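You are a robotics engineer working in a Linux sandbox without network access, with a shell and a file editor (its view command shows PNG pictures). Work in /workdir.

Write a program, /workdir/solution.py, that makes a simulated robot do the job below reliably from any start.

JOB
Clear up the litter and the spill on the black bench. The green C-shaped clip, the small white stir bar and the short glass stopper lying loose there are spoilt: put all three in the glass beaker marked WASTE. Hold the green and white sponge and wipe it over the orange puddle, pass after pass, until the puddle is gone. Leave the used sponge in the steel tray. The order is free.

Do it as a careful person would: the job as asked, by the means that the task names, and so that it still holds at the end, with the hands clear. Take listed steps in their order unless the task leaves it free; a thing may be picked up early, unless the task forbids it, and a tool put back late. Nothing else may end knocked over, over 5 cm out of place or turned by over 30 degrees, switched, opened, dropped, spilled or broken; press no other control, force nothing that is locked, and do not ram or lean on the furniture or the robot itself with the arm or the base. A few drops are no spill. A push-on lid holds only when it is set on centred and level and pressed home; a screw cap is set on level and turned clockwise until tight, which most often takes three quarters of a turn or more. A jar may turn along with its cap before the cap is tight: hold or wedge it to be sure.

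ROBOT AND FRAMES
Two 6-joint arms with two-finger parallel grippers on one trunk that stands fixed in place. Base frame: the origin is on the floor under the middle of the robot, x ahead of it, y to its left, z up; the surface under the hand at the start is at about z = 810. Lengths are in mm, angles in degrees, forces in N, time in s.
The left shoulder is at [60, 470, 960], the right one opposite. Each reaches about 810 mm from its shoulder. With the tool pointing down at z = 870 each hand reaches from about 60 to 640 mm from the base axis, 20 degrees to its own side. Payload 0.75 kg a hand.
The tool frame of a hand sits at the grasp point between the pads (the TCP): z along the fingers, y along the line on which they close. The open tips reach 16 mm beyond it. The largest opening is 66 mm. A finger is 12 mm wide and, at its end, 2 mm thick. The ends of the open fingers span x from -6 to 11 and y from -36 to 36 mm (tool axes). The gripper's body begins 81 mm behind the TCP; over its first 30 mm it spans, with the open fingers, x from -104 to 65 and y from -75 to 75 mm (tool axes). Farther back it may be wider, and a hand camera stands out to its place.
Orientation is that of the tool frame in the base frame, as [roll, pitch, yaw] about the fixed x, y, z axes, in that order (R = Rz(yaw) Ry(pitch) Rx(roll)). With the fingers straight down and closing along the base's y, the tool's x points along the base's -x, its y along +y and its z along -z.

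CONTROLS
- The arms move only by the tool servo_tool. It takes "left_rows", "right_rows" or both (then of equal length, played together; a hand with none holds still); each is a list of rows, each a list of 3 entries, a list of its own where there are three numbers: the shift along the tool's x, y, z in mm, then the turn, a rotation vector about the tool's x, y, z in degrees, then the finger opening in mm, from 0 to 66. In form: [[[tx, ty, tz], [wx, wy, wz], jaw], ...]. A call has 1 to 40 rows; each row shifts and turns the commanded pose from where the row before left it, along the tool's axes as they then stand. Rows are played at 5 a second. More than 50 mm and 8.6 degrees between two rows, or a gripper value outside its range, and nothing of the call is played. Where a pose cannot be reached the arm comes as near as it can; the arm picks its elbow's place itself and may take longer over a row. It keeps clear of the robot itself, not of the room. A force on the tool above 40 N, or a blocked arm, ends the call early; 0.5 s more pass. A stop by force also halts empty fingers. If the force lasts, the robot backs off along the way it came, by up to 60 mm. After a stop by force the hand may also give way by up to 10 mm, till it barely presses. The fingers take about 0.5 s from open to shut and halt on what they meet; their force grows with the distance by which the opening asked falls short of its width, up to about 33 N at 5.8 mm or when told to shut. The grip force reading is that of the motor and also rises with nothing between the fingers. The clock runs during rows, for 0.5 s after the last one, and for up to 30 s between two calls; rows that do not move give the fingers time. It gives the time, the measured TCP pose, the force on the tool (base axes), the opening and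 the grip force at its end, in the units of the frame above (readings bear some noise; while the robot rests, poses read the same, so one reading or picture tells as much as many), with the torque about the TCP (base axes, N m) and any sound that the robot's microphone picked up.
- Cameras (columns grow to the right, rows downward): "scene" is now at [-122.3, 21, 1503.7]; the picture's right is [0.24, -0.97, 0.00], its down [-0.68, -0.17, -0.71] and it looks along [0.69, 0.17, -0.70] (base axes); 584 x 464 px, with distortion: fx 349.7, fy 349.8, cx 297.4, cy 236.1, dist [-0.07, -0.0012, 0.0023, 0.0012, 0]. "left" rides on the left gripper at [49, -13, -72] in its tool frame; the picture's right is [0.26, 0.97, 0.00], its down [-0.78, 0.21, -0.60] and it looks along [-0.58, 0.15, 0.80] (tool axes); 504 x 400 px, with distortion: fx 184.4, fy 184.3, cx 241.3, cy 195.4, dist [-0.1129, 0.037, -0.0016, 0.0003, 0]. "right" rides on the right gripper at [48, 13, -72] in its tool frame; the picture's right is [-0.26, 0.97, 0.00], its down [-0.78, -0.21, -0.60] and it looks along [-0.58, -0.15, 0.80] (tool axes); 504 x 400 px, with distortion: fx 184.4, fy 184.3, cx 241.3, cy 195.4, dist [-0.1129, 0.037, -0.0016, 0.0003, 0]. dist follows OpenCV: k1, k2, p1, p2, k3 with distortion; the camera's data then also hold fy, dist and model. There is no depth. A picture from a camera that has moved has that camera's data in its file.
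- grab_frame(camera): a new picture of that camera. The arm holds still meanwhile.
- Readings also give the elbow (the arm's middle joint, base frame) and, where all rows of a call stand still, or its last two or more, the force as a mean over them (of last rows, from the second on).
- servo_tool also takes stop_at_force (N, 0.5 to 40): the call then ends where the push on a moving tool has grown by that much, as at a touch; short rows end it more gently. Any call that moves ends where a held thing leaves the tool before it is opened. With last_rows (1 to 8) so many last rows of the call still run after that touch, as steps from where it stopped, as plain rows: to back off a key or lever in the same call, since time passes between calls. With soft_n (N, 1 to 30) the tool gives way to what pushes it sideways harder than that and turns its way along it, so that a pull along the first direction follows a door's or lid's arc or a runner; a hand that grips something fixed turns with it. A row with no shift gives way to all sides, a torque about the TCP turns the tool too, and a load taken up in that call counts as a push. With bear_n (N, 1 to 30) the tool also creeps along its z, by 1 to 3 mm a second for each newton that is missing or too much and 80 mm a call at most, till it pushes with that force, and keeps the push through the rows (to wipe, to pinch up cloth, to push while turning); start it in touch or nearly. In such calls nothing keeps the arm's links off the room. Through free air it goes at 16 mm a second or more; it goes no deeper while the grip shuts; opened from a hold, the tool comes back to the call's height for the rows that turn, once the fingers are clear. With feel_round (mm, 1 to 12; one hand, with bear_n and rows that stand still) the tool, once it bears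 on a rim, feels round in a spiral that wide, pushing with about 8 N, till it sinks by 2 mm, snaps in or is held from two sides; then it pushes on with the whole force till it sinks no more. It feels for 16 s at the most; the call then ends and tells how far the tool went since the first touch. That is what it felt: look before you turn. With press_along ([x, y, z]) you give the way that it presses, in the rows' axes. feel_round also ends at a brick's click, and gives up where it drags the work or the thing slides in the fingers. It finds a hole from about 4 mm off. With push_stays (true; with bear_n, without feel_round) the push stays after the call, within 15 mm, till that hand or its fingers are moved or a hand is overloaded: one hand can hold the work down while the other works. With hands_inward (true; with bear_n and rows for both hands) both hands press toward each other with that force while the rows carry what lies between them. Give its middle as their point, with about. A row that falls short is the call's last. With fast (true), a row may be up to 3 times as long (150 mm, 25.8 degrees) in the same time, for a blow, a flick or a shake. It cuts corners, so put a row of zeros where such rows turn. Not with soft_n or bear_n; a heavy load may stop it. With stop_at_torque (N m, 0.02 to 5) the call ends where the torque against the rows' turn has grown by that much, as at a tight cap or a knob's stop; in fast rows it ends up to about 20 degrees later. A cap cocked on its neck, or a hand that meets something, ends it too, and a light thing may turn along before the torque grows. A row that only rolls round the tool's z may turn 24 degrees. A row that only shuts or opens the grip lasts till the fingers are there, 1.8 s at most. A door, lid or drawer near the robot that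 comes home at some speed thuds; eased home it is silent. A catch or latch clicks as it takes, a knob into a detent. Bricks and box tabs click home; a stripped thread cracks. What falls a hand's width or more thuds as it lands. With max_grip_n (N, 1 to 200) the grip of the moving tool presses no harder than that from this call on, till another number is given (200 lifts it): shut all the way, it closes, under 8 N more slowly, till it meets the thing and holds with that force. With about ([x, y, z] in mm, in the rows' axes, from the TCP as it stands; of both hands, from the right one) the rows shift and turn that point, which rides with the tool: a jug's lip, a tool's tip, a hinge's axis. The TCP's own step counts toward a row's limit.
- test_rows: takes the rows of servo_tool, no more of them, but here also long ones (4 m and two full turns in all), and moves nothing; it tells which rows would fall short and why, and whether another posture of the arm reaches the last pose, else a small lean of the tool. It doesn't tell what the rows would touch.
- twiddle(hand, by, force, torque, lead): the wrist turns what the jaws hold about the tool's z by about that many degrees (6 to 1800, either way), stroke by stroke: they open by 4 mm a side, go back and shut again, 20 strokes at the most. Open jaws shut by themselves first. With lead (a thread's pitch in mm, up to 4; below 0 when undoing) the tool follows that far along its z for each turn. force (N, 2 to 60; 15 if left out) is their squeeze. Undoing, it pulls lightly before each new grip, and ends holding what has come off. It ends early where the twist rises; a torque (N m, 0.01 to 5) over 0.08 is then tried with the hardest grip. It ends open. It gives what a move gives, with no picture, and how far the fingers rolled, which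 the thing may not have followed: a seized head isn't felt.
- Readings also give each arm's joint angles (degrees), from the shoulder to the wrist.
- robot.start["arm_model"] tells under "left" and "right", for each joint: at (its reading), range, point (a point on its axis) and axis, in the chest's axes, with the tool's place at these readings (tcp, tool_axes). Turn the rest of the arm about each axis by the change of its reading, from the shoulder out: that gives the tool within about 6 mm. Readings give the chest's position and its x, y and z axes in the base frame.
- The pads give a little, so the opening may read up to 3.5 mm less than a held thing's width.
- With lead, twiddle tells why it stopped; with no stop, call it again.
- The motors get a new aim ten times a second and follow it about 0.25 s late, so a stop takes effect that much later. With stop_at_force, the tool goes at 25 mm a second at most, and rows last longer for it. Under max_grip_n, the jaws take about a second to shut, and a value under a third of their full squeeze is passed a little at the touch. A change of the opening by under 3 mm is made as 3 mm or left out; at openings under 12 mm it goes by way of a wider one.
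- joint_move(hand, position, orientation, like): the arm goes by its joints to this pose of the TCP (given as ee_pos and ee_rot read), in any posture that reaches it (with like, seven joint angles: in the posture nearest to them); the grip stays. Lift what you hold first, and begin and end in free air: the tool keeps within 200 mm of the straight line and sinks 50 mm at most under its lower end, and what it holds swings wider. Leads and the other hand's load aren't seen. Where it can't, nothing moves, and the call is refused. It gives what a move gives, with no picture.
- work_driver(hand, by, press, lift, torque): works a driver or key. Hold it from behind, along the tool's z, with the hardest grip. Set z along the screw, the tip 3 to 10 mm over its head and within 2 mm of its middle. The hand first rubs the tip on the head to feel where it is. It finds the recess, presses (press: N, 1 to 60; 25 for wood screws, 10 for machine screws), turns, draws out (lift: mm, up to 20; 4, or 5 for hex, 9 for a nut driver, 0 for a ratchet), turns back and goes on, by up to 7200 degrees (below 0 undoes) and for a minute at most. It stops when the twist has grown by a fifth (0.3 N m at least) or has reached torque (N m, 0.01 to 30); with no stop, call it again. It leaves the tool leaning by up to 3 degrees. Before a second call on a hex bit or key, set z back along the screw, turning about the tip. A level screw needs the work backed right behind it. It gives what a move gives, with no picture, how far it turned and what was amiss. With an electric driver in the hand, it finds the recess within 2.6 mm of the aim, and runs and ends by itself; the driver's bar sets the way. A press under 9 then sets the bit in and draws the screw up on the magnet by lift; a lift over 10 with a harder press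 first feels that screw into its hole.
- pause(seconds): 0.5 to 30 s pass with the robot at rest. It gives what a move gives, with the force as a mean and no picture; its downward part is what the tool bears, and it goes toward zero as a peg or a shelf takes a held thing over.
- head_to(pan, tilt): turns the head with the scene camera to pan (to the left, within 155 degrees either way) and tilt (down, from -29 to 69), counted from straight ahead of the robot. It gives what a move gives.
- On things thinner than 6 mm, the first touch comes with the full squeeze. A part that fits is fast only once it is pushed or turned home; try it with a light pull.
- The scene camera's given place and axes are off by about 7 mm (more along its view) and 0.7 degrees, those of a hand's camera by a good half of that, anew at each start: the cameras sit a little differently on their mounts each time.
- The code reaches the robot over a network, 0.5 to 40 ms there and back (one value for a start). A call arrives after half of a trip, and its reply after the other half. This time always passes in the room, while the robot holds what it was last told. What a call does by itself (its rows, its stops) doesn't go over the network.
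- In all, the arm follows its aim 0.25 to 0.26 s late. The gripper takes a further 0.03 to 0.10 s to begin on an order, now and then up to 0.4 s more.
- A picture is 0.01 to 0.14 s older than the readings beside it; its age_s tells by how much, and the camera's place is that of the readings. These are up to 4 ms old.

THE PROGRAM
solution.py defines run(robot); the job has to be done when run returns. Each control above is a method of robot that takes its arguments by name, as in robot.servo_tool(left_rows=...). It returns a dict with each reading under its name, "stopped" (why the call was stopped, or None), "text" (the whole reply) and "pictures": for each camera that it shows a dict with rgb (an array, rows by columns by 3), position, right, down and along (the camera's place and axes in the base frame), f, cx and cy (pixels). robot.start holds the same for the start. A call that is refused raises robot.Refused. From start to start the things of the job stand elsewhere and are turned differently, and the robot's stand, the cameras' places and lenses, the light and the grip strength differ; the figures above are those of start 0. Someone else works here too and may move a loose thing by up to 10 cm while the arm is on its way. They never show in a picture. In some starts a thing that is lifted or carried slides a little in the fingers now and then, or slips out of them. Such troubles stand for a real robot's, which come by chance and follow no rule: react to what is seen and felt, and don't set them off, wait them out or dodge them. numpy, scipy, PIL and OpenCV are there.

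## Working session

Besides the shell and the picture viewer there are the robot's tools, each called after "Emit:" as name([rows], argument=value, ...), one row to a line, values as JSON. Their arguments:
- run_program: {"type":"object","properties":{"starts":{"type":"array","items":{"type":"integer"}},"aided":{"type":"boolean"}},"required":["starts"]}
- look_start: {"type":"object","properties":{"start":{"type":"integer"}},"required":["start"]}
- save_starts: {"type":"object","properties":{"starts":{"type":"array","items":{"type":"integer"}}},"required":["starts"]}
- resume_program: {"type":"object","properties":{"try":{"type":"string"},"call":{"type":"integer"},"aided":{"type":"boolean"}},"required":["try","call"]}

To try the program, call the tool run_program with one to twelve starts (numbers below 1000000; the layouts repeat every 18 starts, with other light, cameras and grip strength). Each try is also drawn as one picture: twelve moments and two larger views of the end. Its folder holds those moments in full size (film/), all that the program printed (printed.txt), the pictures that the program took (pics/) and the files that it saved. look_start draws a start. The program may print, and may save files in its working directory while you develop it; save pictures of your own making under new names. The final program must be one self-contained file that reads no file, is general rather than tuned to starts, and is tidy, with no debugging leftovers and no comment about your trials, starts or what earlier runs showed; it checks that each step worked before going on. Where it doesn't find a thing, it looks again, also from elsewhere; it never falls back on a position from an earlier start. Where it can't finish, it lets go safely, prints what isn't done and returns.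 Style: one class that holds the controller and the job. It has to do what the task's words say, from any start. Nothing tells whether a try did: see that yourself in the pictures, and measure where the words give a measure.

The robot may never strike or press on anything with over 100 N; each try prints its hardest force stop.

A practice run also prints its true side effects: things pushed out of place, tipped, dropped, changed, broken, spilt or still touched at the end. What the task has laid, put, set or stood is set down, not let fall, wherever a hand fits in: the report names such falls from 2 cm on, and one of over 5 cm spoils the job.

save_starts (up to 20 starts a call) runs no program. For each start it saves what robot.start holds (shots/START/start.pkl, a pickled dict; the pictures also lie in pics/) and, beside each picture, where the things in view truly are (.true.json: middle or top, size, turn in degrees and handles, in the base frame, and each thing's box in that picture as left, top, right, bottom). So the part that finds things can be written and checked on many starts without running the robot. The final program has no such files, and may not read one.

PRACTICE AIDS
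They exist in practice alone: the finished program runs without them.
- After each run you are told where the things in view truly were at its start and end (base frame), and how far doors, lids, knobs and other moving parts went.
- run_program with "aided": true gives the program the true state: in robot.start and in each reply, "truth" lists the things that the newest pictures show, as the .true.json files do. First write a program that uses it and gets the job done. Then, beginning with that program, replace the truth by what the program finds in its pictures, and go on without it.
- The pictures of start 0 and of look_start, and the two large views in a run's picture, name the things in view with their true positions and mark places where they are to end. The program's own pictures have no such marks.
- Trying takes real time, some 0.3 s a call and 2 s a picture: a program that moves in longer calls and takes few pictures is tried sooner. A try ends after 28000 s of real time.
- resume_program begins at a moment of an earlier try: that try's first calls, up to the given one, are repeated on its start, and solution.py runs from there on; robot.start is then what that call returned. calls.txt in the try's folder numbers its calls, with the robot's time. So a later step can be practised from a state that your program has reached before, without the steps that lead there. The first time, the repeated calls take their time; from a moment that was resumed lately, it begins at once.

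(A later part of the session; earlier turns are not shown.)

```bash
cd /workdir && cat core.py
```

```text
"""Clears three bits of litter into the waste beaker, wipes up the puddle and
leaves the sponge in the steel tray. Lengths are in mm, angles in degrees."""
from collections import Counter
from itertools import groupby, product
from types import SimpleNamespace

import cv2
import numpy as np
from scipy.ndimage import gaussian_filter, map_coordinates
from scipy.optimize import least_squares
from scipy.spatial import cKDTree
from scipy.spatial.transform import Rotation

BENCH = 810.0
UP = np.array([0.0, 0.0, 1.0])
TIP = np.array([2.0, 0.0, 16.0])        # between the finger ends, in the tool frame
OPEN = 66.0


# ---------------------------------------------------------------- geometry

def turn(vector):
    """Rotation matrix of a rotation vector in degrees."""
    return Rotation.from_rotvec(np.asarray(vector, float), degrees=True).as_matrix()


def heading(yaw):
    return np.array([np.cos(np.radians(yaw)), np.sin(np.radians(yaw))])


def bearing(vector):
    return np.degrees(np.arctan2(vector[1], vector[0]))


def wrap(angle, period=360.0):
    return (angle + period / 2) % period - period / 2


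def tips_of(pose):
    return pose[0] + pose[1] @ TIP


def ring(radius, z, count=24):
    return np.c_[radius * heading(np.arange(count) * 360 / count).T, np.full(count, z)]


def slab(length, width, corner, z):
    """Outline of a level rectangle with round corners."""
    arc = ring(corner, z)
    arc[:, :2] += np.sign(arc[:, :2].round(6)) * [length / 2 - corner, width / 2 - corner]
    return arc


def placed(points, xy, yaw):
    """Points of a thing that rests on the bench at xy, turned by yaw."""
    return points @ turn(UP * yaw).T + [xy[0], xy[1], BENCH]


def lying(points, tilt=90.0):
    """An upright shape laid down along its x axis."""
    points = points @ turn([0, tilt, 0]).T
    return points - [(points[:, 0].min() + points[:, 0].max()) / 2, 0, points[:, 2].min()]


SPONGE = np.array([92.5, 62.5, 32.0])
STOPPER = np.vstack([ring(15.7, 1), ring(15.7, 6), ring(10, 36)])
SHAPES = {
    "stir bar": lying(np.vstack([ring(4 * np.sin(a), side * (11 + 4 * np.cos(a)), 12)
                                 for a in (0.0, 0.6, 1.1, np.pi / 2) for side in (-1, 1)])),
    "clip": np.vstack([ring(15.2, z)[3:-2] for z in (0, 12)]),
    "stopper": STOPPER,
    "sponge": np.vstack([slab(*SPONGE[:2], 6, z) for z in (26, SPONGE[2])]),
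    "tray": slab(232, 172, 22, 41),
}
# How else a thing may come to rest after a fall.
FALLEN = {"stopper": [lying(STOPPER, 100.8), lying(STOPPER, 180)],
          "clip": [lying(np.vstack([ring(14.5, z) for z in (0, 12)])) @ turn(UP * 90)]}
RIM_RADIUS, RIM_HEIGHT, BEAKER_RADIUS = 41.0, 105.0, 36.0
# The height at which each thing is measured in a picture.
LEVELS = {"stopper": 14, "clip": 6, "stir bar": 4, "sponge": 31, "puddle": 0, "beaker": RIM_HEIGHT, "tray": 41}

# Edges of a finger that the hand camera sees against the background: (x, y from
# the finger's face, z) at either end, and the number of points taken along it.
FINGER_EDGES = [((-23.3, 5.7, -42), (-2.8, 0.1, 16), 14),
                ((-2.8, 0.1, 16), (7.1, 0.1, 16), 4),
                ((7.1, 1.6, 16), (12.7, 14.1, -12), 9)]
# Corners of a finger's cross-section from its end to its root: z, two of x, two of y.
FINGER_SECTIONS = np.array([(-55, -28, 34, 6, 28), (-32, -20, 24, 4, 22), (-12, -13, 15, 3, 14), (16, -3, 7, 0, 2)])
FINGER = np.array([[np.interp(z, *FINGER_SECTIONS.T[[0, column]]) for column in (x, y, 0)]
                   for z in np.linspace(-55, 16, 11) for x in (1, 2) for y in (3, 4)])


def finger_points(width, side):
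    return (FINGER + [0, width / 2, 0]) * [1, side, 1]


# ---------------------------------------------------------------- pictures

def project(view, points):
    """Pixels of points given in the frame in which the view's pose is known."""
    local = (np.asarray(points, float) - view.position) @ view.axes
    depth = np.maximum(local[..., 2], 1e-3)
    x, y = local[..., 0] / depth, local[..., 1] / depth
    k1, k2, p1, p2, k3 = view.dist
    r2 = x * x + y * y
    near = np.minimum(r2, 4.0)
    gain = 1 + near * (k1 + near * (k2 + near * k3))
    x, y = (x * gain + 2 * p1 * x * y * (r2 < 4) + p2 * (r2 + 2 * x * x) * (r2 < 4),
            y * gain + p1 * (r2 + 2 * y * y) * (r2 < 4) + 2 * p2 * x * y * (r2 < 4))
    return np.stack([x * view.focal[0] + view.centre[0], y * view.focal[1] + view.centre[1]], -1)


def cast(view, points, z):
    """Where the camera's rays through the points meet the level z."""
    rays = np.asarray(points, float) - view.position
    return view.position[:2] + rays[..., :2] * (z - view.position[2]) / rays[..., 2:]


def grain_at(view, xy, height=0.0):
    """The size of a pixel at a place."""
    return np.linalg.norm(np.r_[xy, BENCH + height] - view.position) / view.focal[0]


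def white_balance(picture):
    """The gains that take a camera's colour cast out of a picture that is mostly grey."""
    pixels = cv2.GaussianBlur(np.asarray(picture["rgb"], np.float32), (0, 0), 2).reshape(-1, 3)
    pixels = pixels[(pixels.min(1) > 12) & (pixels.max(1) < 235)]
    return np.median(pixels.mean(1, keepdims=True) / pixels, axis=0)


def make_view(picture, gains=1.0):
    rgb = np.clip(np.asarray(picture["rgb"]) * gains + 0.5, 0, 255).astype(np.uint8)
    axes = np.array([picture["right"], picture["down"], picture["along"]], float).T
    free = np.zeros(rgb.shape[:2], np.uint8)
    free[2:-2, 2:-2] = 1
    return SimpleNamespace(rgb=rgb, free=free, position=np.array(picture["position"], float),
                           axes=Rotation.from_matrix(axes).as_matrix(),
                           focal=(picture["f"], picture.get("fy", picture["f"])),
                           centre=(picture["cx"], picture["cy"]),
                           dist=np.array(picture.get("dist", np.zeros(5)), float))


def top_view(view, z, low, high, step):
    """The picture redrawn on the level z: rows run along x, columns along y."""
    xs, ys = (np.arange(low[i], high[i], step) for i in (0, 1))
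    grid = np.stack(np.meshgrid(xs, ys, [z], indexing="ij"), -1)[:, :, 0]
    pixels = np.clip(project(view, grid), -9, 9999).astype(np.float32)
    rgb = cv2.remap(view.rgb, pixels, None, cv2.INTER_LINEAR).astype(np.float32)
    free = cv2.remap(view.free, pixels, None, cv2.INTER_NEAREST)
    fringe = cv2.erode(free, np.ones((7, 7), np.uint8), borderValue=0) == 0
    return SimpleNamespace(rgb=cv2.GaussianBlur(rgb, (0, 0), 0.9), free=free > 0, fringe=fringe,
                           xy=grid[..., :2], step=step, z=z)


def disc(top, diameter):
    size = int(diameter / top.step) // 2 * 2 + 1
    return cv2.getStructuringElement(cv2.MORPH_ELLIPSE, (size, size))


def patch(top, mask):
    """Size, middle and outline of a mask, and where the outline borders on the unseen."""
    edge = mask & ~(cv2.erode(mask.astype(np.uint8), np.ones((3, 3), np.uint8), borderValue=0) > 0)
    return SimpleNamespace(mask=mask, area=mask.sum() * top.step ** 2, middle=top.xy[mask].mean(0),
                           outline=top.xy[edge], cut=top.fringe[edge])


def blobs(top, mask, least, most=np.inf):
    """The connected patches of a mask whose area lies between least and most."""
    count, labels, stats, _ = cv2.connectedComponentsWithStats((mask & top.free).astype(np.uint8))
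    return [patch(top, labels == label) for label in range(1, count)
            if least <= stats[label, cv2.CC_STAT_AREA] * top.step ** 2 <= most]


def grow(top, mask, by):
    return cv2.dilate(mask.astype(np.uint8), disc(top, 2 * by)) > 0


def depth_in(top, mask):
    """How far every point of a mask is from its outside."""
    return np.minimum(cv2.distanceTransform(mask.astype(np.uint8), cv2.DIST_L2, 5), 1e4) * top.step


def close_gaps(top, mask, width):
    return cv2.morphologyEx(mask.astype(np.uint8), cv2.MORPH_CLOSE, disc(top, width)) > 0


def greenness(top):
    red, green, blue = cv2.split(top.rgb)
    excess = green - np.maximum(red, blue)
    return np.where(excess > 6 + 0.12 * green, excess, 0)


def orangeness(top):
    red, green, blue = cv2.split(top.rgb)
    excess = red - blue
    return np.where((excess > 12 + 0.22 * red) & (red > 1.08 * green) & (green > blue), excess, 0)


def bench_level(top, values):
    """What the values are on the bare bench under every point, things taken out."""
    if not top.free.any():
        return values
    usual = np.percentile(values[top.free], 40)
    level = np.full_like(values, usual)
    bare = top.free & (values < 2.2 * usual + 10)
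    for _ in range(3):
        weight = cv2.GaussianBlur(bare.astype(np.float32), (0, 0), 12 / top.step)
        level = (cv2.GaussianBlur(values * bare, (0, 0), 12 / top.step) + 0.02 * usual) / (weight + 0.02)
        bare = top.free & (values < 1.3 * level + 6)
    return level


def paleness(top):
    """By how much every point is whiter than the bench or the puddle under it."""
    white = top.rgb.min(2)
    level = bench_level(top, white)
    orange = orangeness(top) > 0
    if orange.sum() * top.step ** 2 > 50:
        level = np.where(grow(top, orange, 2 * top.step), np.maximum(level, np.median(white[orange])), level)
    pale = white - level
    return np.where((pale > 7 + 0.25 * level) & ~grow(top, greenness(top) > 0, 2 * top.step), pale, 0)


def trimmed(top, blob, strength, share):
    """The patch without its faint fringe, so that blur does not make it larger."""
    strong = blob.mask & (strength > share * np.percentile(strength[blob.mask], 85))
    return patch(top, strong)


def fit_outline(view, top, blob, shape, yaws):
    """Lays a shape on the bench so that it looks like the patch.

    Both are compared by how far they reach in 48 directions. Gives the place,
    the turn, by how much the patch is larger, and the remaining misfit."""
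    ways = heading(np.arange(48) * 7.5)
    reach = blob.outline @ ways
    seen = ~(blob.cut[:, None] & (reach > reach.max(0) - top.step)).any(0)
    if seen.sum() < 20:
        return None
    reach = reach.max(0) + top.step / 2

    def misfit(guess):
        drawn = cast(view, placed(shape, guess[:2], guess[2]), top.z)
        return ((drawn @ ways).max(0) + guess[3] - reach)[seen]

    def residual(guess):
        return np.r_[misfit(guess), guess[3] * (0.2 if seen.all() else 2.0), 1e-4 * guess[2]]

    best = min((least_squares(residual, [*blob.middle, yaw, 0.0], loss="soft_l1", max_nfev=25)
                for yaw in yaws), key=lambda fit: fit.cost).x
    return SimpleNamespace(shape=shape, xy=best[:2], yaw=best[2], grown=best[3], whole=bool(seen.all()),
                           misfit=float(np.sqrt(np.mean(misfit(best) ** 2))), grain=grain_at(view, best[:2]))


def long_axis(top, blob):
    return bearing(np.linalg.eigh(np.cov(top.xy[blob.mask].T))[1][:, 1])


def gap_side(top, blob):
    """The way in which the clip's opening faces."""
    points = top.xy[blob.mask]
    return bearing((points.min(0) + points.max(0)) / 2 - points.mean(0))


def find_things(view, name, low, high, fallen=False):
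    """All that looks like the named thing within a rectangle of the bench, if need be also fallen over."""
    step = float(np.clip(0.55 * grain_at(view, (low + high) / 2), 0.4, 1.6))
    top = top_view(view, BENCH + LEVELS[name], low, high, step)
    if name in ("sponge", "clip"):
        strength = greenness(top)
        green = close_gaps(top, strength > 0, 3)
        broad = depth_in(top, depth_in(top, green) < 20) < 27
        patches = [trimmed(top, blob, strength, 0.4) for blob in blobs(top, green & (broad == (name == "sponge")), 60)]
    else:
        strength = paleness(top)
        patches = [trimmed(top, blob, strength, 0.45 if name == "stir bar" else 0.15)
                   for blob in blobs(top, close_gaps(top, strength > 0, 4), 100, 2500)]
    found = []
    for blob in patches:
        yaw = gap_side(top, blob) if name == "clip" else long_axis(top, blob)
        found.append(fit_outline(view, top, blob, SHAPES[name], [yaw]))
        found += [fit_outline(view, top, blob, shape, range(0, 360, 60)) for shape in FALLEN.get(name, []) if fallen]
    return [fit for fit in found if fit]


def find_dents(view, pose, floor):
    """How deep the sponge's long edges are dented at the two fingers of a hand that stands round it."""
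    middle, across = tips_of(pose)[:2], pose[1][:2, 1]
    top = top_view(view, BENCH + floor + LEVELS["sponge"], middle - 70, middle + 70, 0.5)
    strength = greenness(top)
    green = top.xy[strength > 0.3 * np.percentile(strength, 95)] - middle
    along, aside, dents = green @ (across[1], -across[0]), green @ across, []
    for side in (-1, 1):
        edge = np.array([np.max(side * aside[(np.abs(along - at) < 1) & (np.abs(aside) < 45)], initial=0)
                         for at in range(-30, 31, 2)])
        dents.append(np.max(np.minimum(np.maximum.accumulate(edge), np.maximum.accumulate(edge[::-1])[::-1]) - edge))
    return np.array(dents)


def lies_flat(view, xy, floor):
    """Whether the sponge near a place looks no larger than it does when it lies on its floor."""
    view.position = view.position - UP * floor
    return all(fit.grown + fit.misfit < 6 for fit in find_things(view, "sponge", xy - 100, xy + 100))


def find_puddle(view, low, high):
    top = top_view(view, BENCH, low, high, 1.5)
    strength = orangeness(top)
    found = [trimmed(top, blob, strength, 0.5) for blob in blobs(top, strength > 0, 800)]
    return [SimpleNamespace(xy=blob.middle, yaw=0.0, points=top.xy[blob.mask] - blob.middle, area=blob.area,
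                            whole=not blob.cut.any(), grain=grain_at(view, blob.middle)) for blob in found]


def find_wet(view, spill):
    """The points on and round a spill that still have a tinge of its colour."""
    top = top_view(view, BENCH, spill.min(0) - 60, spill.max(0) + 60, 1.5)
    red, _, blue = cv2.split(cv2.GaussianBlur(top.rgb, (0, 0), 1.5))
    tinge = (red - blue) / (red + blue + 20)
    low, usual = np.percentile(tinge[top.free], [10, 50])
    near = cKDTree(spill).query(top.xy)[0] < 35
    wet = blobs(top, near & (tinge > usual + max(0.05, 3.5 * (usual - low))), 20)
    return np.vstack([top.xy[blob.mask] for blob in wet] + [np.zeros((0, 2))])


def find_tray(view, low, high):
    top = top_view(view, BENCH + LEVELS["tray"], low, high, 1.6)
    white = top.rgb.min(2)
    bright = (white > 35 + 2 * np.percentile(white[top.free], 25)).astype(np.uint8)
    bright = cv2.morphologyEx(bright, cv2.MORPH_OPEN, disc(top, 6)) > 0
    found = [fit_outline(view, top, blob, SHAPES["tray"], [long_axis(top, blob)])
             for blob in blobs(top, bright, 12000, 50000)]
    return [fit for fit in found if fit]


def ridges(top, width):
    """How far thin bright lines stand out, from 0 to 1."""
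    grey = top.rgb.min(2)
    under = cv2.morphologyEx(grey, cv2.MORPH_OPEN, disc(top, width))
    return np.clip((grey - under) / (14 + 0.35 * under), 0, 1) * top.free


def circle_score(top, lines, radius, width):
    """For every point, how much of a circle round it is drawn in the lines."""
    span = np.arange(-int((radius + 3 * width) / top.step), int((radius + 3 * width) / top.step) + 1)
    off = np.hypot(*np.meshgrid(span, span)) * top.step - radius
    on, beside = (np.abs(off) < width / 2) * 1.0, (np.abs(off - 1.8 * width) < width / 2) * 1.0
    kernel = (on / on.sum() - beside / beside.sum()).astype(np.float32)
    return cv2.filter2D(lines, -1, kernel, borderType=cv2.BORDER_CONSTANT)


def fit_rim(top, lines, xy, width):
    """Fits a circle to the brightest line near the rim that is expected round xy."""
    ways = heading(np.arange(72) * 5.0).T
    circle = np.r_[xy, RIM_RADIUS]
    for span in (2 * width, width):
        radii = circle[2] + np.arange(-span, span, 0.25)
        points = circle[:2] + ways[:, None] * radii[:, None]
        cells = np.moveaxis((points - top.xy[0, 0]) / top.step, -1, 0)
        grey = map_coordinates(top.rgb.min(2), cells, order=1)
        best = (np.arange(len(ways)), (grey * np.hanning(len(radii)) ** 0.3).argmax(1))
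        drawn = map_coordinates(lines, cells, order=1)[best] > 0.4
        if drawn.sum() < 12:
            return None
        rim = points[best][drawn]
        fit = least_squares(lambda c: np.r_[np.linalg.norm(rim - c[:2], axis=1) - c[2], c[2] - RIM_RADIUS],
                            circle, loss="cauchy", f_scale=0.3 * width)
        circle = fit.x
    share = float((np.abs(fit.fun[:-1]) < 0.5 * width).sum() / len(ways))
    return SimpleNamespace(xy=circle[:2], yaw=0.0, grown=circle[2] - RIM_RADIUS, share=share, whole=share > 0.5)


def find_beaker(view, low, high):
    """Places that show a bright rim above a round foot, the likeliest first."""
    grain = grain_at(view, (low + high) / 2, RIM_HEIGHT)
    step, width = float(np.clip(0.6 * grain, 0.7, 1.5)), 2.5 + 0.8 * grain
    foot, rim = (top_view(view, BENCH + z, low - 55, high + 55, step) for z in (2, RIM_HEIGHT))
    lines = ridges(rim, 5 + 3 * grain)
    score = (circle_score(rim, lines, RIM_RADIUS, width)
             + 0.6 * circle_score(foot, ridges(foot, 8 + 4 * grain), BEAKER_RADIUS - 2, 1.5 * width))
    found = []
    for _ in range(3):
        peak = np.unravel_index(score.argmax(), score.shape)
        fit = fit_rim(rim, lines, rim.xy[peak], width)
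        if fit:
            fit.score, fit.grain = float(score[peak]), grain
            found.append(fit)
        score[np.linalg.norm(rim.xy - rim.xy[peak], axis=2) < 30] = -1
    return found
```

```bash
cd /workdir && cat arm.py
```

```text
# ---------------------------------------------------------------- the arm

SHOULDER = np.array([60.0, 470.0, 960.0])
WRIST = 200.0                           # from the wrist to the TCP
EASY_REACH, FULL_REACH = 560.0, 585.0   # from the shoulder to the wrist
JOINTS = [0, 1, 3, 4, 5, 6]
# Expected size of what is calibrated: the six joints' offsets, turn and shift
# of the hand, turn and shift of the head camera.
SPREADS = np.r_[1.5, 1, 1, 4, 2, 1.5, [0.4] * 3, [1.0] * 3, [0.6] * 3, [6.0] * 3]


def box_edges(xs, ys, z):
    """Points round a rectangle, at most 15 mm apart."""
    along_x, along_y = (np.linspace(low, high, (high - low) // 15 + 2) for low, high in (xs, ys))
    return [(x, y, z) for x in along_x for y in along_y if x in xs or y in ys]


HAND_BODY = np.array(box_edges((-28, 32), (-75, 75), -76) + box_edges((32, 65), (-35, 10), -62)
                     + box_edges((-104, -40), (-25, 25), -105) + box_edges((-40, 35), (-32, 32), -150))


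def hand_points(width):
    return np.vstack([finger_points(width, -1), finger_points(width, 1), HAND_BODY])


def read_pose(reading, hand="left"):
    return (np.array(reading[hand + "_ee_pos"], float),
            Rotation.from_euler("xyz", reading[hand + "_ee_rot"], degrees=True).as_matrix())


def outward(point):
    """The heading from the shoulder to a point."""
    return bearing((point[0] - SHOULDER[0], point[1] - SHOULDER[1]))


def pointing(yaw, lean=0.0, toward=None):
    """Fingers down and closing across the heading yaw, their ends leant toward a heading."""
    way = heading(yaw if toward is None else toward)
    return turn(lean * np.array([way[1], -way[0], 0])) @ turn(UP * yaw) @ np.diag([-1.0, 1, -1])


def tips_at(xy, height, rotation):
    """The pose that puts the finger ends at a height over a place on the bench."""
    return np.array([xy[0], xy[1], BENCH + height]) - rotation @ TIP, rotation


def raised(pose, by):
    return pose[0] + UP * by, pose[1]


def stretch(pose):
    return np.linalg.norm(pose[0] - WRIST * pose[1][:, 2] - SHOULDER)


def within_reach(xy, height, rotation):
    """Like tips_at, but leaning outward as far as the arm needs to get there with ease."""
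    for lean in range(0, 44, 4):
        pose = tips_at(xy, height, pointing(0, lean, outward(xy)) @ pointing(0).T @ rotation)
        if stretch(pose) < EASY_REACH + 10:
            break
    return pose


def shove_poses(grasp, side):
    """A way into a grasp of the sponge on which the finger on one side leads, lower than the other."""
    middle, across, poses = np.r_[tips_of(grasp)[:2], BENCH + SPONGE[2]], side * grasp[1][:, 1], []
    for shift in (-21, -18, -15, -12, -8, -4, 0, 4, 8):
        rotation = turn((8.2 - 0.8 * shift) * np.cross(across, UP)) @ grasp[1]
        finger = middle + across * (shift - OPEN / 2) - UP * (6.3 + 0.5 * shift)
        poses.append((finger - rotation @ (TIP - (0, side * OPEN / 2, 0)), rotation))
    return poses


def swing_and_yaw(pose):
    """An orientation as a lean and a yaw, the yaw within half a turn of outward."""
    axis = np.cross(-UP, pose[1][:, 2])
    size = np.linalg.norm(axis)
    swing = axis / max(size, 1e-9) * np.degrees(np.arctan2(size, -pose[1][2, 2]))
    yaw = bearing(-(turn(-swing) @ pose[1])[:, 0])
    return np.r_[swing, outward(pose[0]) + wrap(yaw - outward(pose[0]))]


def poses_between(start, goal, stride):
    """A straight way that never winds the wrist through its stop."""
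    first, last = swing_and_yaw(start), swing_and_yaw(goal)
    angle = np.linalg.norm((last - first)[:3]) + abs((last - first)[3])
    count = int(max(np.linalg.norm(goal[0] - start[0]) / stride, angle / 7.5)) + 1
    poses = []
    for share in np.arange(count + 1) / count:
        angles = first + share * (last - first)
        poses.append((start[0] + share * (goal[0] - start[0]), turn(angles[:3]) @ pointing(angles[3])))
    return poses


def rows_through(poses, jaw):
    return [[(a[1].T @ (b[0] - a[0])).tolist(),
             Rotation.from_matrix(a[1].T @ b[1]).as_rotvec(degrees=True).tolist(), float(jaw)]
            for a, b in zip(poses, poses[1:])]


def posture(reading, model):
    """The hand's pose as it is read, and the direction and a point of every joint's axis."""
    rotation, shift, axes, points = np.eye(3), np.zeros(3), [], []
    for joint in JOINTS:
        axis, point = np.array(model["axis"][joint]), model["point"][joint] + UP * SHOULDER[2]
        axes.append(rotation @ axis)
        points.append(rotation @ point + shift)
        step = turn(axis * (reading["left_joint angles"][joint] - model["at"][joint]))
        shift, rotation = shift + rotation @ (point - step @ point), rotation @ step
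    return (*read_pose(reading), np.array(axes), np.array(points))


def true_pose(stance, errors):
    """Where the hand is in a posture, or in a stack of them, given the arm's errors."""
    position, rotation, axes, points = stance
    position, rotation = position + rotation @ errors[9:12], rotation @ turn(errors[6:9])
    for joint in reversed(range(6)):
        step, point = turn(axes[..., joint, :] * errors[joint]), points[..., joint, :]
        position, rotation = point + np.einsum("...ij,...j", step, position - point), step @ rotation
    return position, rotation


def clearance(points, obstacles):
    """Least distance of points from upright cylinders given as rows of x, y, radius, top."""
    beside = np.linalg.norm(points[:, None, :2] - obstacles[:, :2], axis=2) - obstacles[:, 2]
    above = points[:, None, 2] - obstacles[:, 3]
    outside = np.hypot(np.maximum(beside, 0), np.maximum(above, 0))
    return float(np.min(np.where(outside > 0, outside, np.maximum(beside, above)), initial=99.0))


def room_round(pose, points, obstacles):
    return clearance(points @ pose[1].T + pose[0], obstacles)


def awkwardness(pose, points, obstacles):
    """What speaks against a pose: a stretched arm, a wound wrist, and things close to the hand."""
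    reach = max(stretch(pose), stretch(raised(pose, 50)))
    winding = abs(swing_and_yaw(pose)[3] - outward(pose[0]))
    room = room_round(pose, points, obstacles)
    return (max(reach - EASY_REACH, 0) + 20 * max(reach - FULL_REACH, 0) + 0.02 * winding
            + 2 * max(winding - 125, 0) + 0.5 * max(20 - room, 0) + 8 * max(6 - room, 0))


def finger_edges(width):
    """Points on the fingers' outlines, and the outlines' direction at each."""
    points, ways = [], []
    for side in (-1, 1):
        for start, end, count in FINGER_EDGES:
            start, end = ((np.array(e, float) + [0, width / 2, 0]) * [1, side, 1] for e in (start, end))
            points += [start + share * (end - start) for share in (np.arange(count) + 0.5) / count]
            ways += [side * (end - start)] * count
    return np.array(points), np.array(ways)


def fit_mount(views, mount):
    """The camera's pose in the hand from pictures of the fingers, and the share of edges that fit."""
    def pixels(view, points, change):
        view.position, view.axes = mount[0] + change[:3], turn(change[3:]) @ mount[1]
        return project(view, points)

    def misfit(change, edges):
        return np.concatenate([((pixels(view, points, change) - found) * across).sum(1)
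                               for view, points, found, across in edges])

    change, total = np.zeros(6), 0
    for span in (22, 12, 6, 3):
        edges, total, steps = [], 0, np.arange(-span, span, 0.25)
        for view in views:
            points, ways = finger_edges(view.width)
            expected = pixels(view, points, change)
            across = (pixels(view, points + 0.01 * ways, change) - expected)[:, ::-1] * [1, -1]
            across /= np.linalg.norm(across, axis=1)[:, None]
            line = expected[:, None] + across[:, None] * steps[:, None]
            grey = map_coordinates(gaussian_filter(view.rgb.mean(2), 0.6), [line[..., 1], line[..., 0]], order=1)
            slope = np.gradient(grey, axis=1)
            found, sharp = expected + across * steps[slope.argmax(1)][:, None], slope.max(1) > 3
            edges.append((view, points[sharp], found[sharp], across[sharp]))
            total += len(points)
        change = least_squares(lambda c: np.r_[misfit(c, edges) / 0.4, c[:3] / 3, c[3:] / 0.3],
                               change, loss="soft_l1").x
    share = (np.abs(misfit(change, edges)) < 0.8).sum() / total
    return (mount[0] + change[:3], turn(change[3:]) @ mount[1]), share
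```

```bash
cd /workdir && sed -n 1,350p cleaner.py
```

```text
# ---------------------------------------------------------------- the job

# How each thing is taken: the fingers' opening, the height of their ends, the
# widths that a good hold may have, and the thing's own height.
GRIPS = {"stopper": SimpleNamespace(opening=38.0, height=18.0, widths=(14, 36), top=36.0),
         "clip": SimpleNamespace(opening=44.0, height=2.5, widths=(8, 34), top=12.0),
         "stir bar": SimpleNamespace(opening=28.0, height=1.2, widths=(3, 12), top=8.0),
         "sponge": SimpleNamespace(opening=OPEN, height=10.0, widths=(8, 60), top=32.0),
         "fallen": SimpleNamespace(opening=52.0, height=3.0, widths=(8, 42), top=36.0)}
LITTER = ["stopper", "clip", "stir bar"]
AIMS = {**{name: f"the {name} is not known to be in the beaker" for name in LITTER},
        "puddle": "the puddle is not wiped up", "sponge": "the sponge is not in the tray"}
GRIP_FORCE = 13.0
FEEL = 3.5                                             # makes the finger ends rest on the bench, for a thin thing
SLACK = 0.5                                            # by which the first joint falls short of its aim
BEAKER_LEAN = 14.0                                     # keeps the hand off what stands behind the beaker
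SPONGE_LEAN = 16.0                                     # lets the arm reach the tray
DENT = 6.0                                             # a deeper one means that a finger stands on the sponge
TRAY_FLOOR, TRAY_DEPTH = np.array([170.0, 110.0]), 4.0
ZONE = np.array([[190.0, -330.0], [700.0, 600.0]])     # the part of the bench that is searched
TRAVEL = 175.0                                         # height of the finger ends between places
LOOKOUTS = [((380, 220), 235, -20), ((400, 180), 175, -70), ((400, 220), 195, 40),
            ((330, 20), 175, -60), ((300, 340), 175, -30), ((480, 90), 175, -40),
            ((500, 380), 175, -10), ((260, 160), 175, -55)]
# By how much a thing's patch is usually larger than its shape, the play in that, and the most misfit.
LIKENESS = {"stir bar": (0.7, 1.5, 0.7), "clip": (1.3, 2.5, 1.6), "stopper": (1.3, 2.8, 1.5),
            "sponge": (0.0, 3.5, 3.0), "tray": (1.5, 8.0, 3.0)}


def sightings_of(view, name, low, high, leeway=1.0, fallen=False):
    """The places in a rectangle of the bench that pass for the named thing, each with a merit."""
    if name == "beaker":
        found = [fit for fit in find_beaker(view, low, high) if fit.score > 0.33 and abs(fit.grown) < 4 * leeway]
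    elif name == "puddle":
        found = find_puddle(view, low, high)
    else:
        found = find_tray(view, low, high) if name == "tray" else find_things(view, name, low, high, fallen)
    for fit in found:
        fit.kind = name
        if name == "beaker":
            fit.merit = fit.score * fit.share
        elif name == "puddle":
            fit.merit = (fit.area - 1500) / 3500
        else:
            usual, play, rough = LIKENESS[name]
            unlike = np.hypot((fit.grown - usual) / play, fit.misfit / rough)
            fit.merit = 1 - (unlike / leeway) ** 2
            if fallen and name in FALLEN and (unlike > 0.8 or fit.shape is not SHAPES[name]):
                fit.kind, fit.merit = "fallen", 0.9 * fit.merit
        fit.merit *= 1.0 if fit.whole else 0.5
    return [fit for fit in found if fit.merit > 0]


class BenchCleaner:
    """Does the job with the left arm, and calibrates that arm from what it sees on the way."""

    def __init__(self, robot):
        self.robot = robot
        self.reading = robot.start
        self.model = robot.start["arm_model"]["left"]
        view, (position, rotation) = make_view(robot.start["pictures"]["left"]), read_pose(robot.start)
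        self.mount = rotation.T @ (view.position - position), rotation.T @ view.axes
        self.gains = {camera: white_balance(picture) for camera, picture in robot.start["pictures"].items()}
        self.errors = np.zeros(len(SPREADS))
        self.marks = []         # places on the bench that have been seen
        self.rays = []          # the sightings of these marks
        self.things = {}        # the newest sighting of each thing
        self.spill = []         # the points that the puddle covered before it was wiped
        self.jaw = OPEN
        self.held = None        # what the hand has taken, where, and its outline in the tool frame
        self.upset = Counter()  # failed tries for each piece; after one it may lie any way up
        self.done = set()

    # ------------------------------------------------------------ moving

    def pose(self):
        return true_pose(posture(self.reading, self.model), self.errors)

    def play(self, rows, hand="left", **options):
        """Plays rows and tells whether they ran to their end."""
        for first in range(0, len(rows), 40):
            self.reading = self.robot.servo_tool(**{hand + "_rows": rows[first:first + 40]}, **options)
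            if self.reading["stopped"]:
                return False
        return True

    def still(self, count):
        return [[[0, 0, 0], [0, 0, 0], float(self.jaw)]] * count

    def step(self, goal, stride=40.0, rest=1, **options):
        """Moves the hand by as much as it is away from a pose."""
        read, true = read_pose(self.reading), self.pose()
        aim = goal[0] + read[0] - true[0], read[1] @ true[1].T @ goal[1]
        return self.play(rows_through(poses_between(read, aim, stride), self.jaw) + self.still(rest), **options)

    def nudge(self, shift):
        """Shifts the hand and leaves its turn alone, which keeps the finger ends from wandering."""
        position, rotation = self.pose()
        self.step((position + shift, rotation), stride=15.0)

    def lag(self, goal):
        """The way from the finger ends to their place in a pose."""
        return tips_of(goal) - tips_of(self.pose())

    def miss(self, goal):
        """By how much the hand is off a pose: sideways, in height and in angle."""
        lag, twist = self.lag(goal), Rotation.from_matrix(self.pose()[1] @ goal[1].T)
        return np.linalg.norm(lag[:2]), -lag[2], np.degrees(twist.magnitude())

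    def move(self, goal, within=15.0):
        for _ in range(4):
            self.step(goal)
            aside, above, angle = self.miss(goal)
            if max(aside, abs(above)) < within and angle < 4:
                return
        if max(aside, abs(above)) > 2 * within:
            raise RuntimeError("the arm does not get where it is sent")

    def rise(self):
        position, rotation = self.pose()
        tips = tips_of((position, rotation))
        if tips[2] < BENCH + TRAVEL - 25:
            self.step((position + UP * min(80.0, BENCH + TRAVEL + 15 - tips[2]), rotation), stride=25.0)
            self.move(within_reach(tips[:2], TRAVEL, rotation), 25.0)

    def travel(self, xy, rotation, height=TRAVEL):
        """Goes up, and over everything to a place."""
        self.rise()
        self.move(within_reach(xy, height, rotation))

    def sink(self, goal, heights):
        """Comes down to a pose in stages, each making up for the lag of the one before.

        Tells whether the hand got there without meeting something."""
        for height in heights:
            self.step(raised(goal, height), stride=15.0)
        for _ in range(3):
            if self.miss(goal)[1] < 0.7 or self.reading["left_force"][2] > 15:
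                break
            self.step(goal)
        return self.miss(goal)[1] < 2.0

    def set_jaw(self, opening, **options):
        """Opens or shuts the fingers, and waits till they stand still."""
        self.jaw = opening
        for _ in range(5):
            before = self.reading["left_width"]
            self.play(self.still(3), **options)
            if min(abs(self.reading["left_width"] - width) for width in (before, opening)) < 1.5:
                break

    def park_right_arm(self):
        start, goal = read_pose(self.reading, "right"), (np.array([300.0, -440.0, 1150.0]), pointing(0))
        if start[0][1] > -400:
            self.play(rows_through(poses_between(start, goal, 40.0), OPEN), "right")

    # ------------------------------------------------------------ seeing

    def look(self, camera="left"):
        view = make_view(self.robot.grab_frame(camera=camera)["pictures"][camera], self.gains[camera])
        view.given, view.width = (view.position, view.axes), self.reading["left_width"]
        view.stance = posture(self.reading, self.model) if camera == "left" else None
        view.found = {}
        self.aim(view)
        position, rotation = self.pose()
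        parts = [finger_points(view.width, side) for side in (-1, 1)] + ([self.held.points] if self.held else [])
        for part in parts:
            hidden = project(view, part @ rotation.T + position)
            cv2.fillConvexPoly(view.free, cv2.convexHull(np.clip(hidden, -999, 1999).astype(np.int32)), 0)
        return view

    def camera_pose(self, stance, given, errors):
        if stance is None:
            return given[0] + errors[15:18], turn(errors[12:15]) @ given[1]
        position, rotation = true_pose(stance, errors)
        return position + rotation @ self.mount[0], rotation @ self.mount[1]

    def aim(self, view):
        view.position, view.axes = self.camera_pose(view.stance, view.given, self.errors)

    def calibrate_mount(self):
        """Finds how the camera sits on the hand, from the fingers held up against the wall."""
        fits = []
        for position, yaw in (((400, 300, 1060), 0), ((400, 150, 1060), -20), ((400, 420, 1060), 10)):
            self.move((np.array(position, float), pointing(yaw, 65)), 25.0)
            views = []
            for opening in (40.0, OPEN):
                self.set_jaw(opening)
                views.append(self.look())
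            fits.append(fit_mount(views, self.mount))
            if fits[-1][1] > 0.7:
                break
        self.mount = max(fits, key=lambda fit: fit[1])[0]

    def add_ray(self, view, name, fit, mark):
        """Keeps a sighting for the calibration; with no mark given, it starts a new one."""
        level = BENCH + LEVELS[name]
        if mark is None:
            mark = len(self.marks)
            self.marks.append(np.array(fit.xy))
        ray = (np.r_[fit.xy, level] - view.position) @ view.axes
        if fit.whole and name != "tray" and name not in self.upset:
            spread = (0.2 + 0.3 * np.linalg.norm(ray) / view.focal[0]) * (1 if name in ("clip", "stir bar") else 1.6)
            self.rays.append(SimpleNamespace(view=view, mark=mark, level=level, spread=spread,
                                             way=ray / np.linalg.norm(ray)))
        fit.view, fit.mark, fit.level, fit.ray = view, mark, level, ray
        return mark

    def calibrate(self):
        """Finds the errors of the arm and the head with which all sightings of each mark agree."""
        by_hand = [ray for ray in self.rays if ray.view.stance is not None]
        by_head = [ray for ray in self.rays if ray.view.stance is None]
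        if not by_hand:
            return
        stances = [np.array(part) for part in zip(*(ray.view.stance for ray in by_hand))]
        givens = [np.array([ray.view.given[part] for ray in by_head]).reshape(shape)
                  for part, shape in ((0, (-1, 3)), (1, (-1, 3, 3)))]
        marks, levels, spreads, ways = (np.array([getattr(ray, key) for ray in by_hand + by_head])
                                        for key in ("mark", "level", "spread", "way"))
        known = np.ravel(self.marks)

        def residual(guess):
            errors, places = guess[:len(SPREADS)], guess[len(SPREADS):]
            positions, axes = (np.concatenate(part) for part in zip(self.camera_pose(stances, None, errors),
                                                                    self.camera_pose(None, givens, errors)))
            local = np.einsum("ni,nij->nj", np.c_[places.reshape(-1, 2)[marks], levels] - positions, axes)
            off = local - ways * np.linalg.norm(local, axis=1)[:, None]
            return np.r_[np.ravel(off / spreads[:, None]), errors / SPREADS, (places - known) / 200]

        best = least_squares(residual, np.r_[self.errors, known], loss="soft_l1", max_nfev=60).x
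        self.errors, self.marks = best[:len(SPREADS)], list(best[len(SPREADS):].reshape(-1, 2))
        for fit in self.things.values():
            self.aim(fit.view)
            fit.xy = cast(fit.view, fit.view.position + fit.view.axes @ fit.ray, fit.level)

    def calibrate_roughly(self, views):
        """A first calibration, from the things that nothing else can be taken for."""
        marks = {}
        for view in views:
            for name in ("sponge", "clip", "puddle", "beaker"):
                fits = [fit for fit in sightings_of(view, name, *ZONE, leeway=2.5) if fit.whole
                        and (name not in marks or np.linalg.norm(fit.xy - self.marks[marks[name]]) < 90)]
                if fits:
                    marks[name] = self.add_ray(view, name, max(fits, key=lambda fit: fit.merit), marks.get(name))
        self.calibrate()
        self.marks, self.rays = [], []

    def overview(self):
        """A picture from the head, with the arm out of the way."""
        self.travel((300, 450), pointing(0), 250)
        return self.look("scene")

    def sightings(self, view, name):
        if name not in view.found:
            view.found[name] = sightings_of(view, name, *ZONE, fallen=name in self.upset)
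        return view.found[name]

    def agree(self, views, name):
        """The sightings of a thing at the place on which the views agree best, one for each view."""
        near, groups = 25.0 if name == "tray" else 8.0, []
        for seed in (fit for view in views for fit in self.sightings(view, name)):
            beside = [(view, [fit for fit in self.sightings(view, name) if np.linalg.norm(fit.xy - seed.xy) < near])
                      for view in views]
            groups.append([(view, max(fits, key=lambda fit: fit.merit)) for view, fits in beside if fits])
        groups = [group for group in groups if len(group) > 1 or name in ("sponge", "puddle", "tray")]
        return max(groups, key=lambda group: sum(fit.merit for _, fit in group), default=[])

    def look_from(self, xy, height, yaw):
        self.travel(xy, pointing(yaw), height)
        return self.look()

    def survey(self, wanted):
        """Looks over the bench, and goes on looking while a wanted thing is missing.

        What only one view shows is looked at from nearby; else the hand tries a new lookout."""
        views = [self.overview()] + [self.look_from(*lookout) for lookout in LOOKOUTS[:3]]
        if not self.rays:
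            self.calibrate_roughly(views)
        for view in views:
            self.aim(view)
        lookouts, followed = LOOKOUTS[3:], []
        while missing := [name for name in wanted if not self.agree(views, name)]:
            hints = [fit for name in missing for view in views for fit in self.sightings(view, name)
                     if all(np.linalg.norm(fit.xy - xy) > 30 for xy in followed)]
            if hints and len(followed) < 4:
                followed.append(max(hints, key=lambda fit: fit.merit).xy)
                way, far = outward(followed[-1]), np.linalg.norm(followed[-1] - SHOULDER[:2])
                views.append(self.look_from(SHOULDER[:2] + heading(way) * np.clip(far, 200, 540), TRAVEL, way))
            elif lookouts:
                views.append(self.look_from(*lookouts.pop(0)))
            else:
                break
        for name in LEVELS:
            group, mark = self.agree(views, name), None
            self.things.pop(name, None)
            for view, fit in sorted(group, key=lambda pair: pair[1].merit / pair[1].grain):
                mark = self.add_ray(view, name, fit, mark)
                self.things[name] = fit
        self.calibrate()
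        return views

    def sight(self, view, name, span):
        """Looks for a thing in a view, round where it was. Tells how far it is from there, or None."""
        before, upset = self.things[name], name in self.upset
        fits = sightings_of(view, name, before.xy - span, before.xy + span, 2.0 if upset else 1.0, upset)
        fits = [fit for fit in fits if not upset or np.linalg.norm(fit.xy - before.xy) < 15]
        if not fits:
            return None
        fit = max(fits, key=lambda fit: fit.merit - np.linalg.norm(fit.xy - before.xy) / 200)
        moved = np.linalg.norm(fit.xy - before.xy)
        self.add_ray(view, name, fit, before.mark if moved < 5 else None)
        self.things[name] = fit
        self.calibrate()
        return moved

    # ------------------------------------------------------------ choosing poses

    def obstacles(self, but):
        """Everything that is known to stand on the bench but one thing, as upright cylinders."""
        rows = [np.zeros((0, 4))]
        for name, fit in self.things.items():
            if name in (but, "puddle"):
                continue
            if name == "beaker":
                posts, radius, top = np.zeros((1, 3)), RIM_RADIUS + 4, RIM_HEIGHT + 2
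            elif name == "sponge":
                posts, radius, top = np.array([(x, y, 0) for x in (-32, 0, 32) for y in (-17, 17)]), 19, 33
            elif name == "tray":
                posts, radius, top = np.array(box_edges((-106, 106), (-76, 76), 0)), 12, 43
            else:
                posts, radius, top = np.zeros((1, 3)), 17, GRIPS[fit.kind].top
            rows.append(np.c_[placed(posts, fit.xy, fit.yaw)[:, :2], [(radius, BENCH + top)] * len(posts)])
        return np.vstack(rows)

    def plan_grasp(self, name):
        """The best height and orientation for taking a thing."""
        fit, obstacles = self.things[name], self.obstacles(name)
        grip = GRIPS[fit.kind]
        if name == "sponge":
            choices = [(abs(lean - SPONGE_LEAN), pointing(fit.yaw + twist, lean))
                       for lean in (8, SPONGE_LEAN, 24, 32) for twist in (0, 180)]
        elif fit.kind == "stopper":
            choices = [(abs(lean - BEAKER_LEAN), pointing(yaw, lean))
                       for yaw in range(0, 360, 15) for lean in (0, 7, BEAKER_LEAN, 22, 30)]
        else:
            leans = [(0, 0)] + [(lean, outward(fit.xy) + side) for lean in (8, 16, 24, 32) for side in (0, -60, 60)]
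            askews = range(-90, 90, 15) if fit.kind == "fallen" else range(-30, 31, 15)
            choices = [(0.5 * abs(askew) + 0.4 * lean, pointing(fit.yaw + twist + askew, lean, toward))
```

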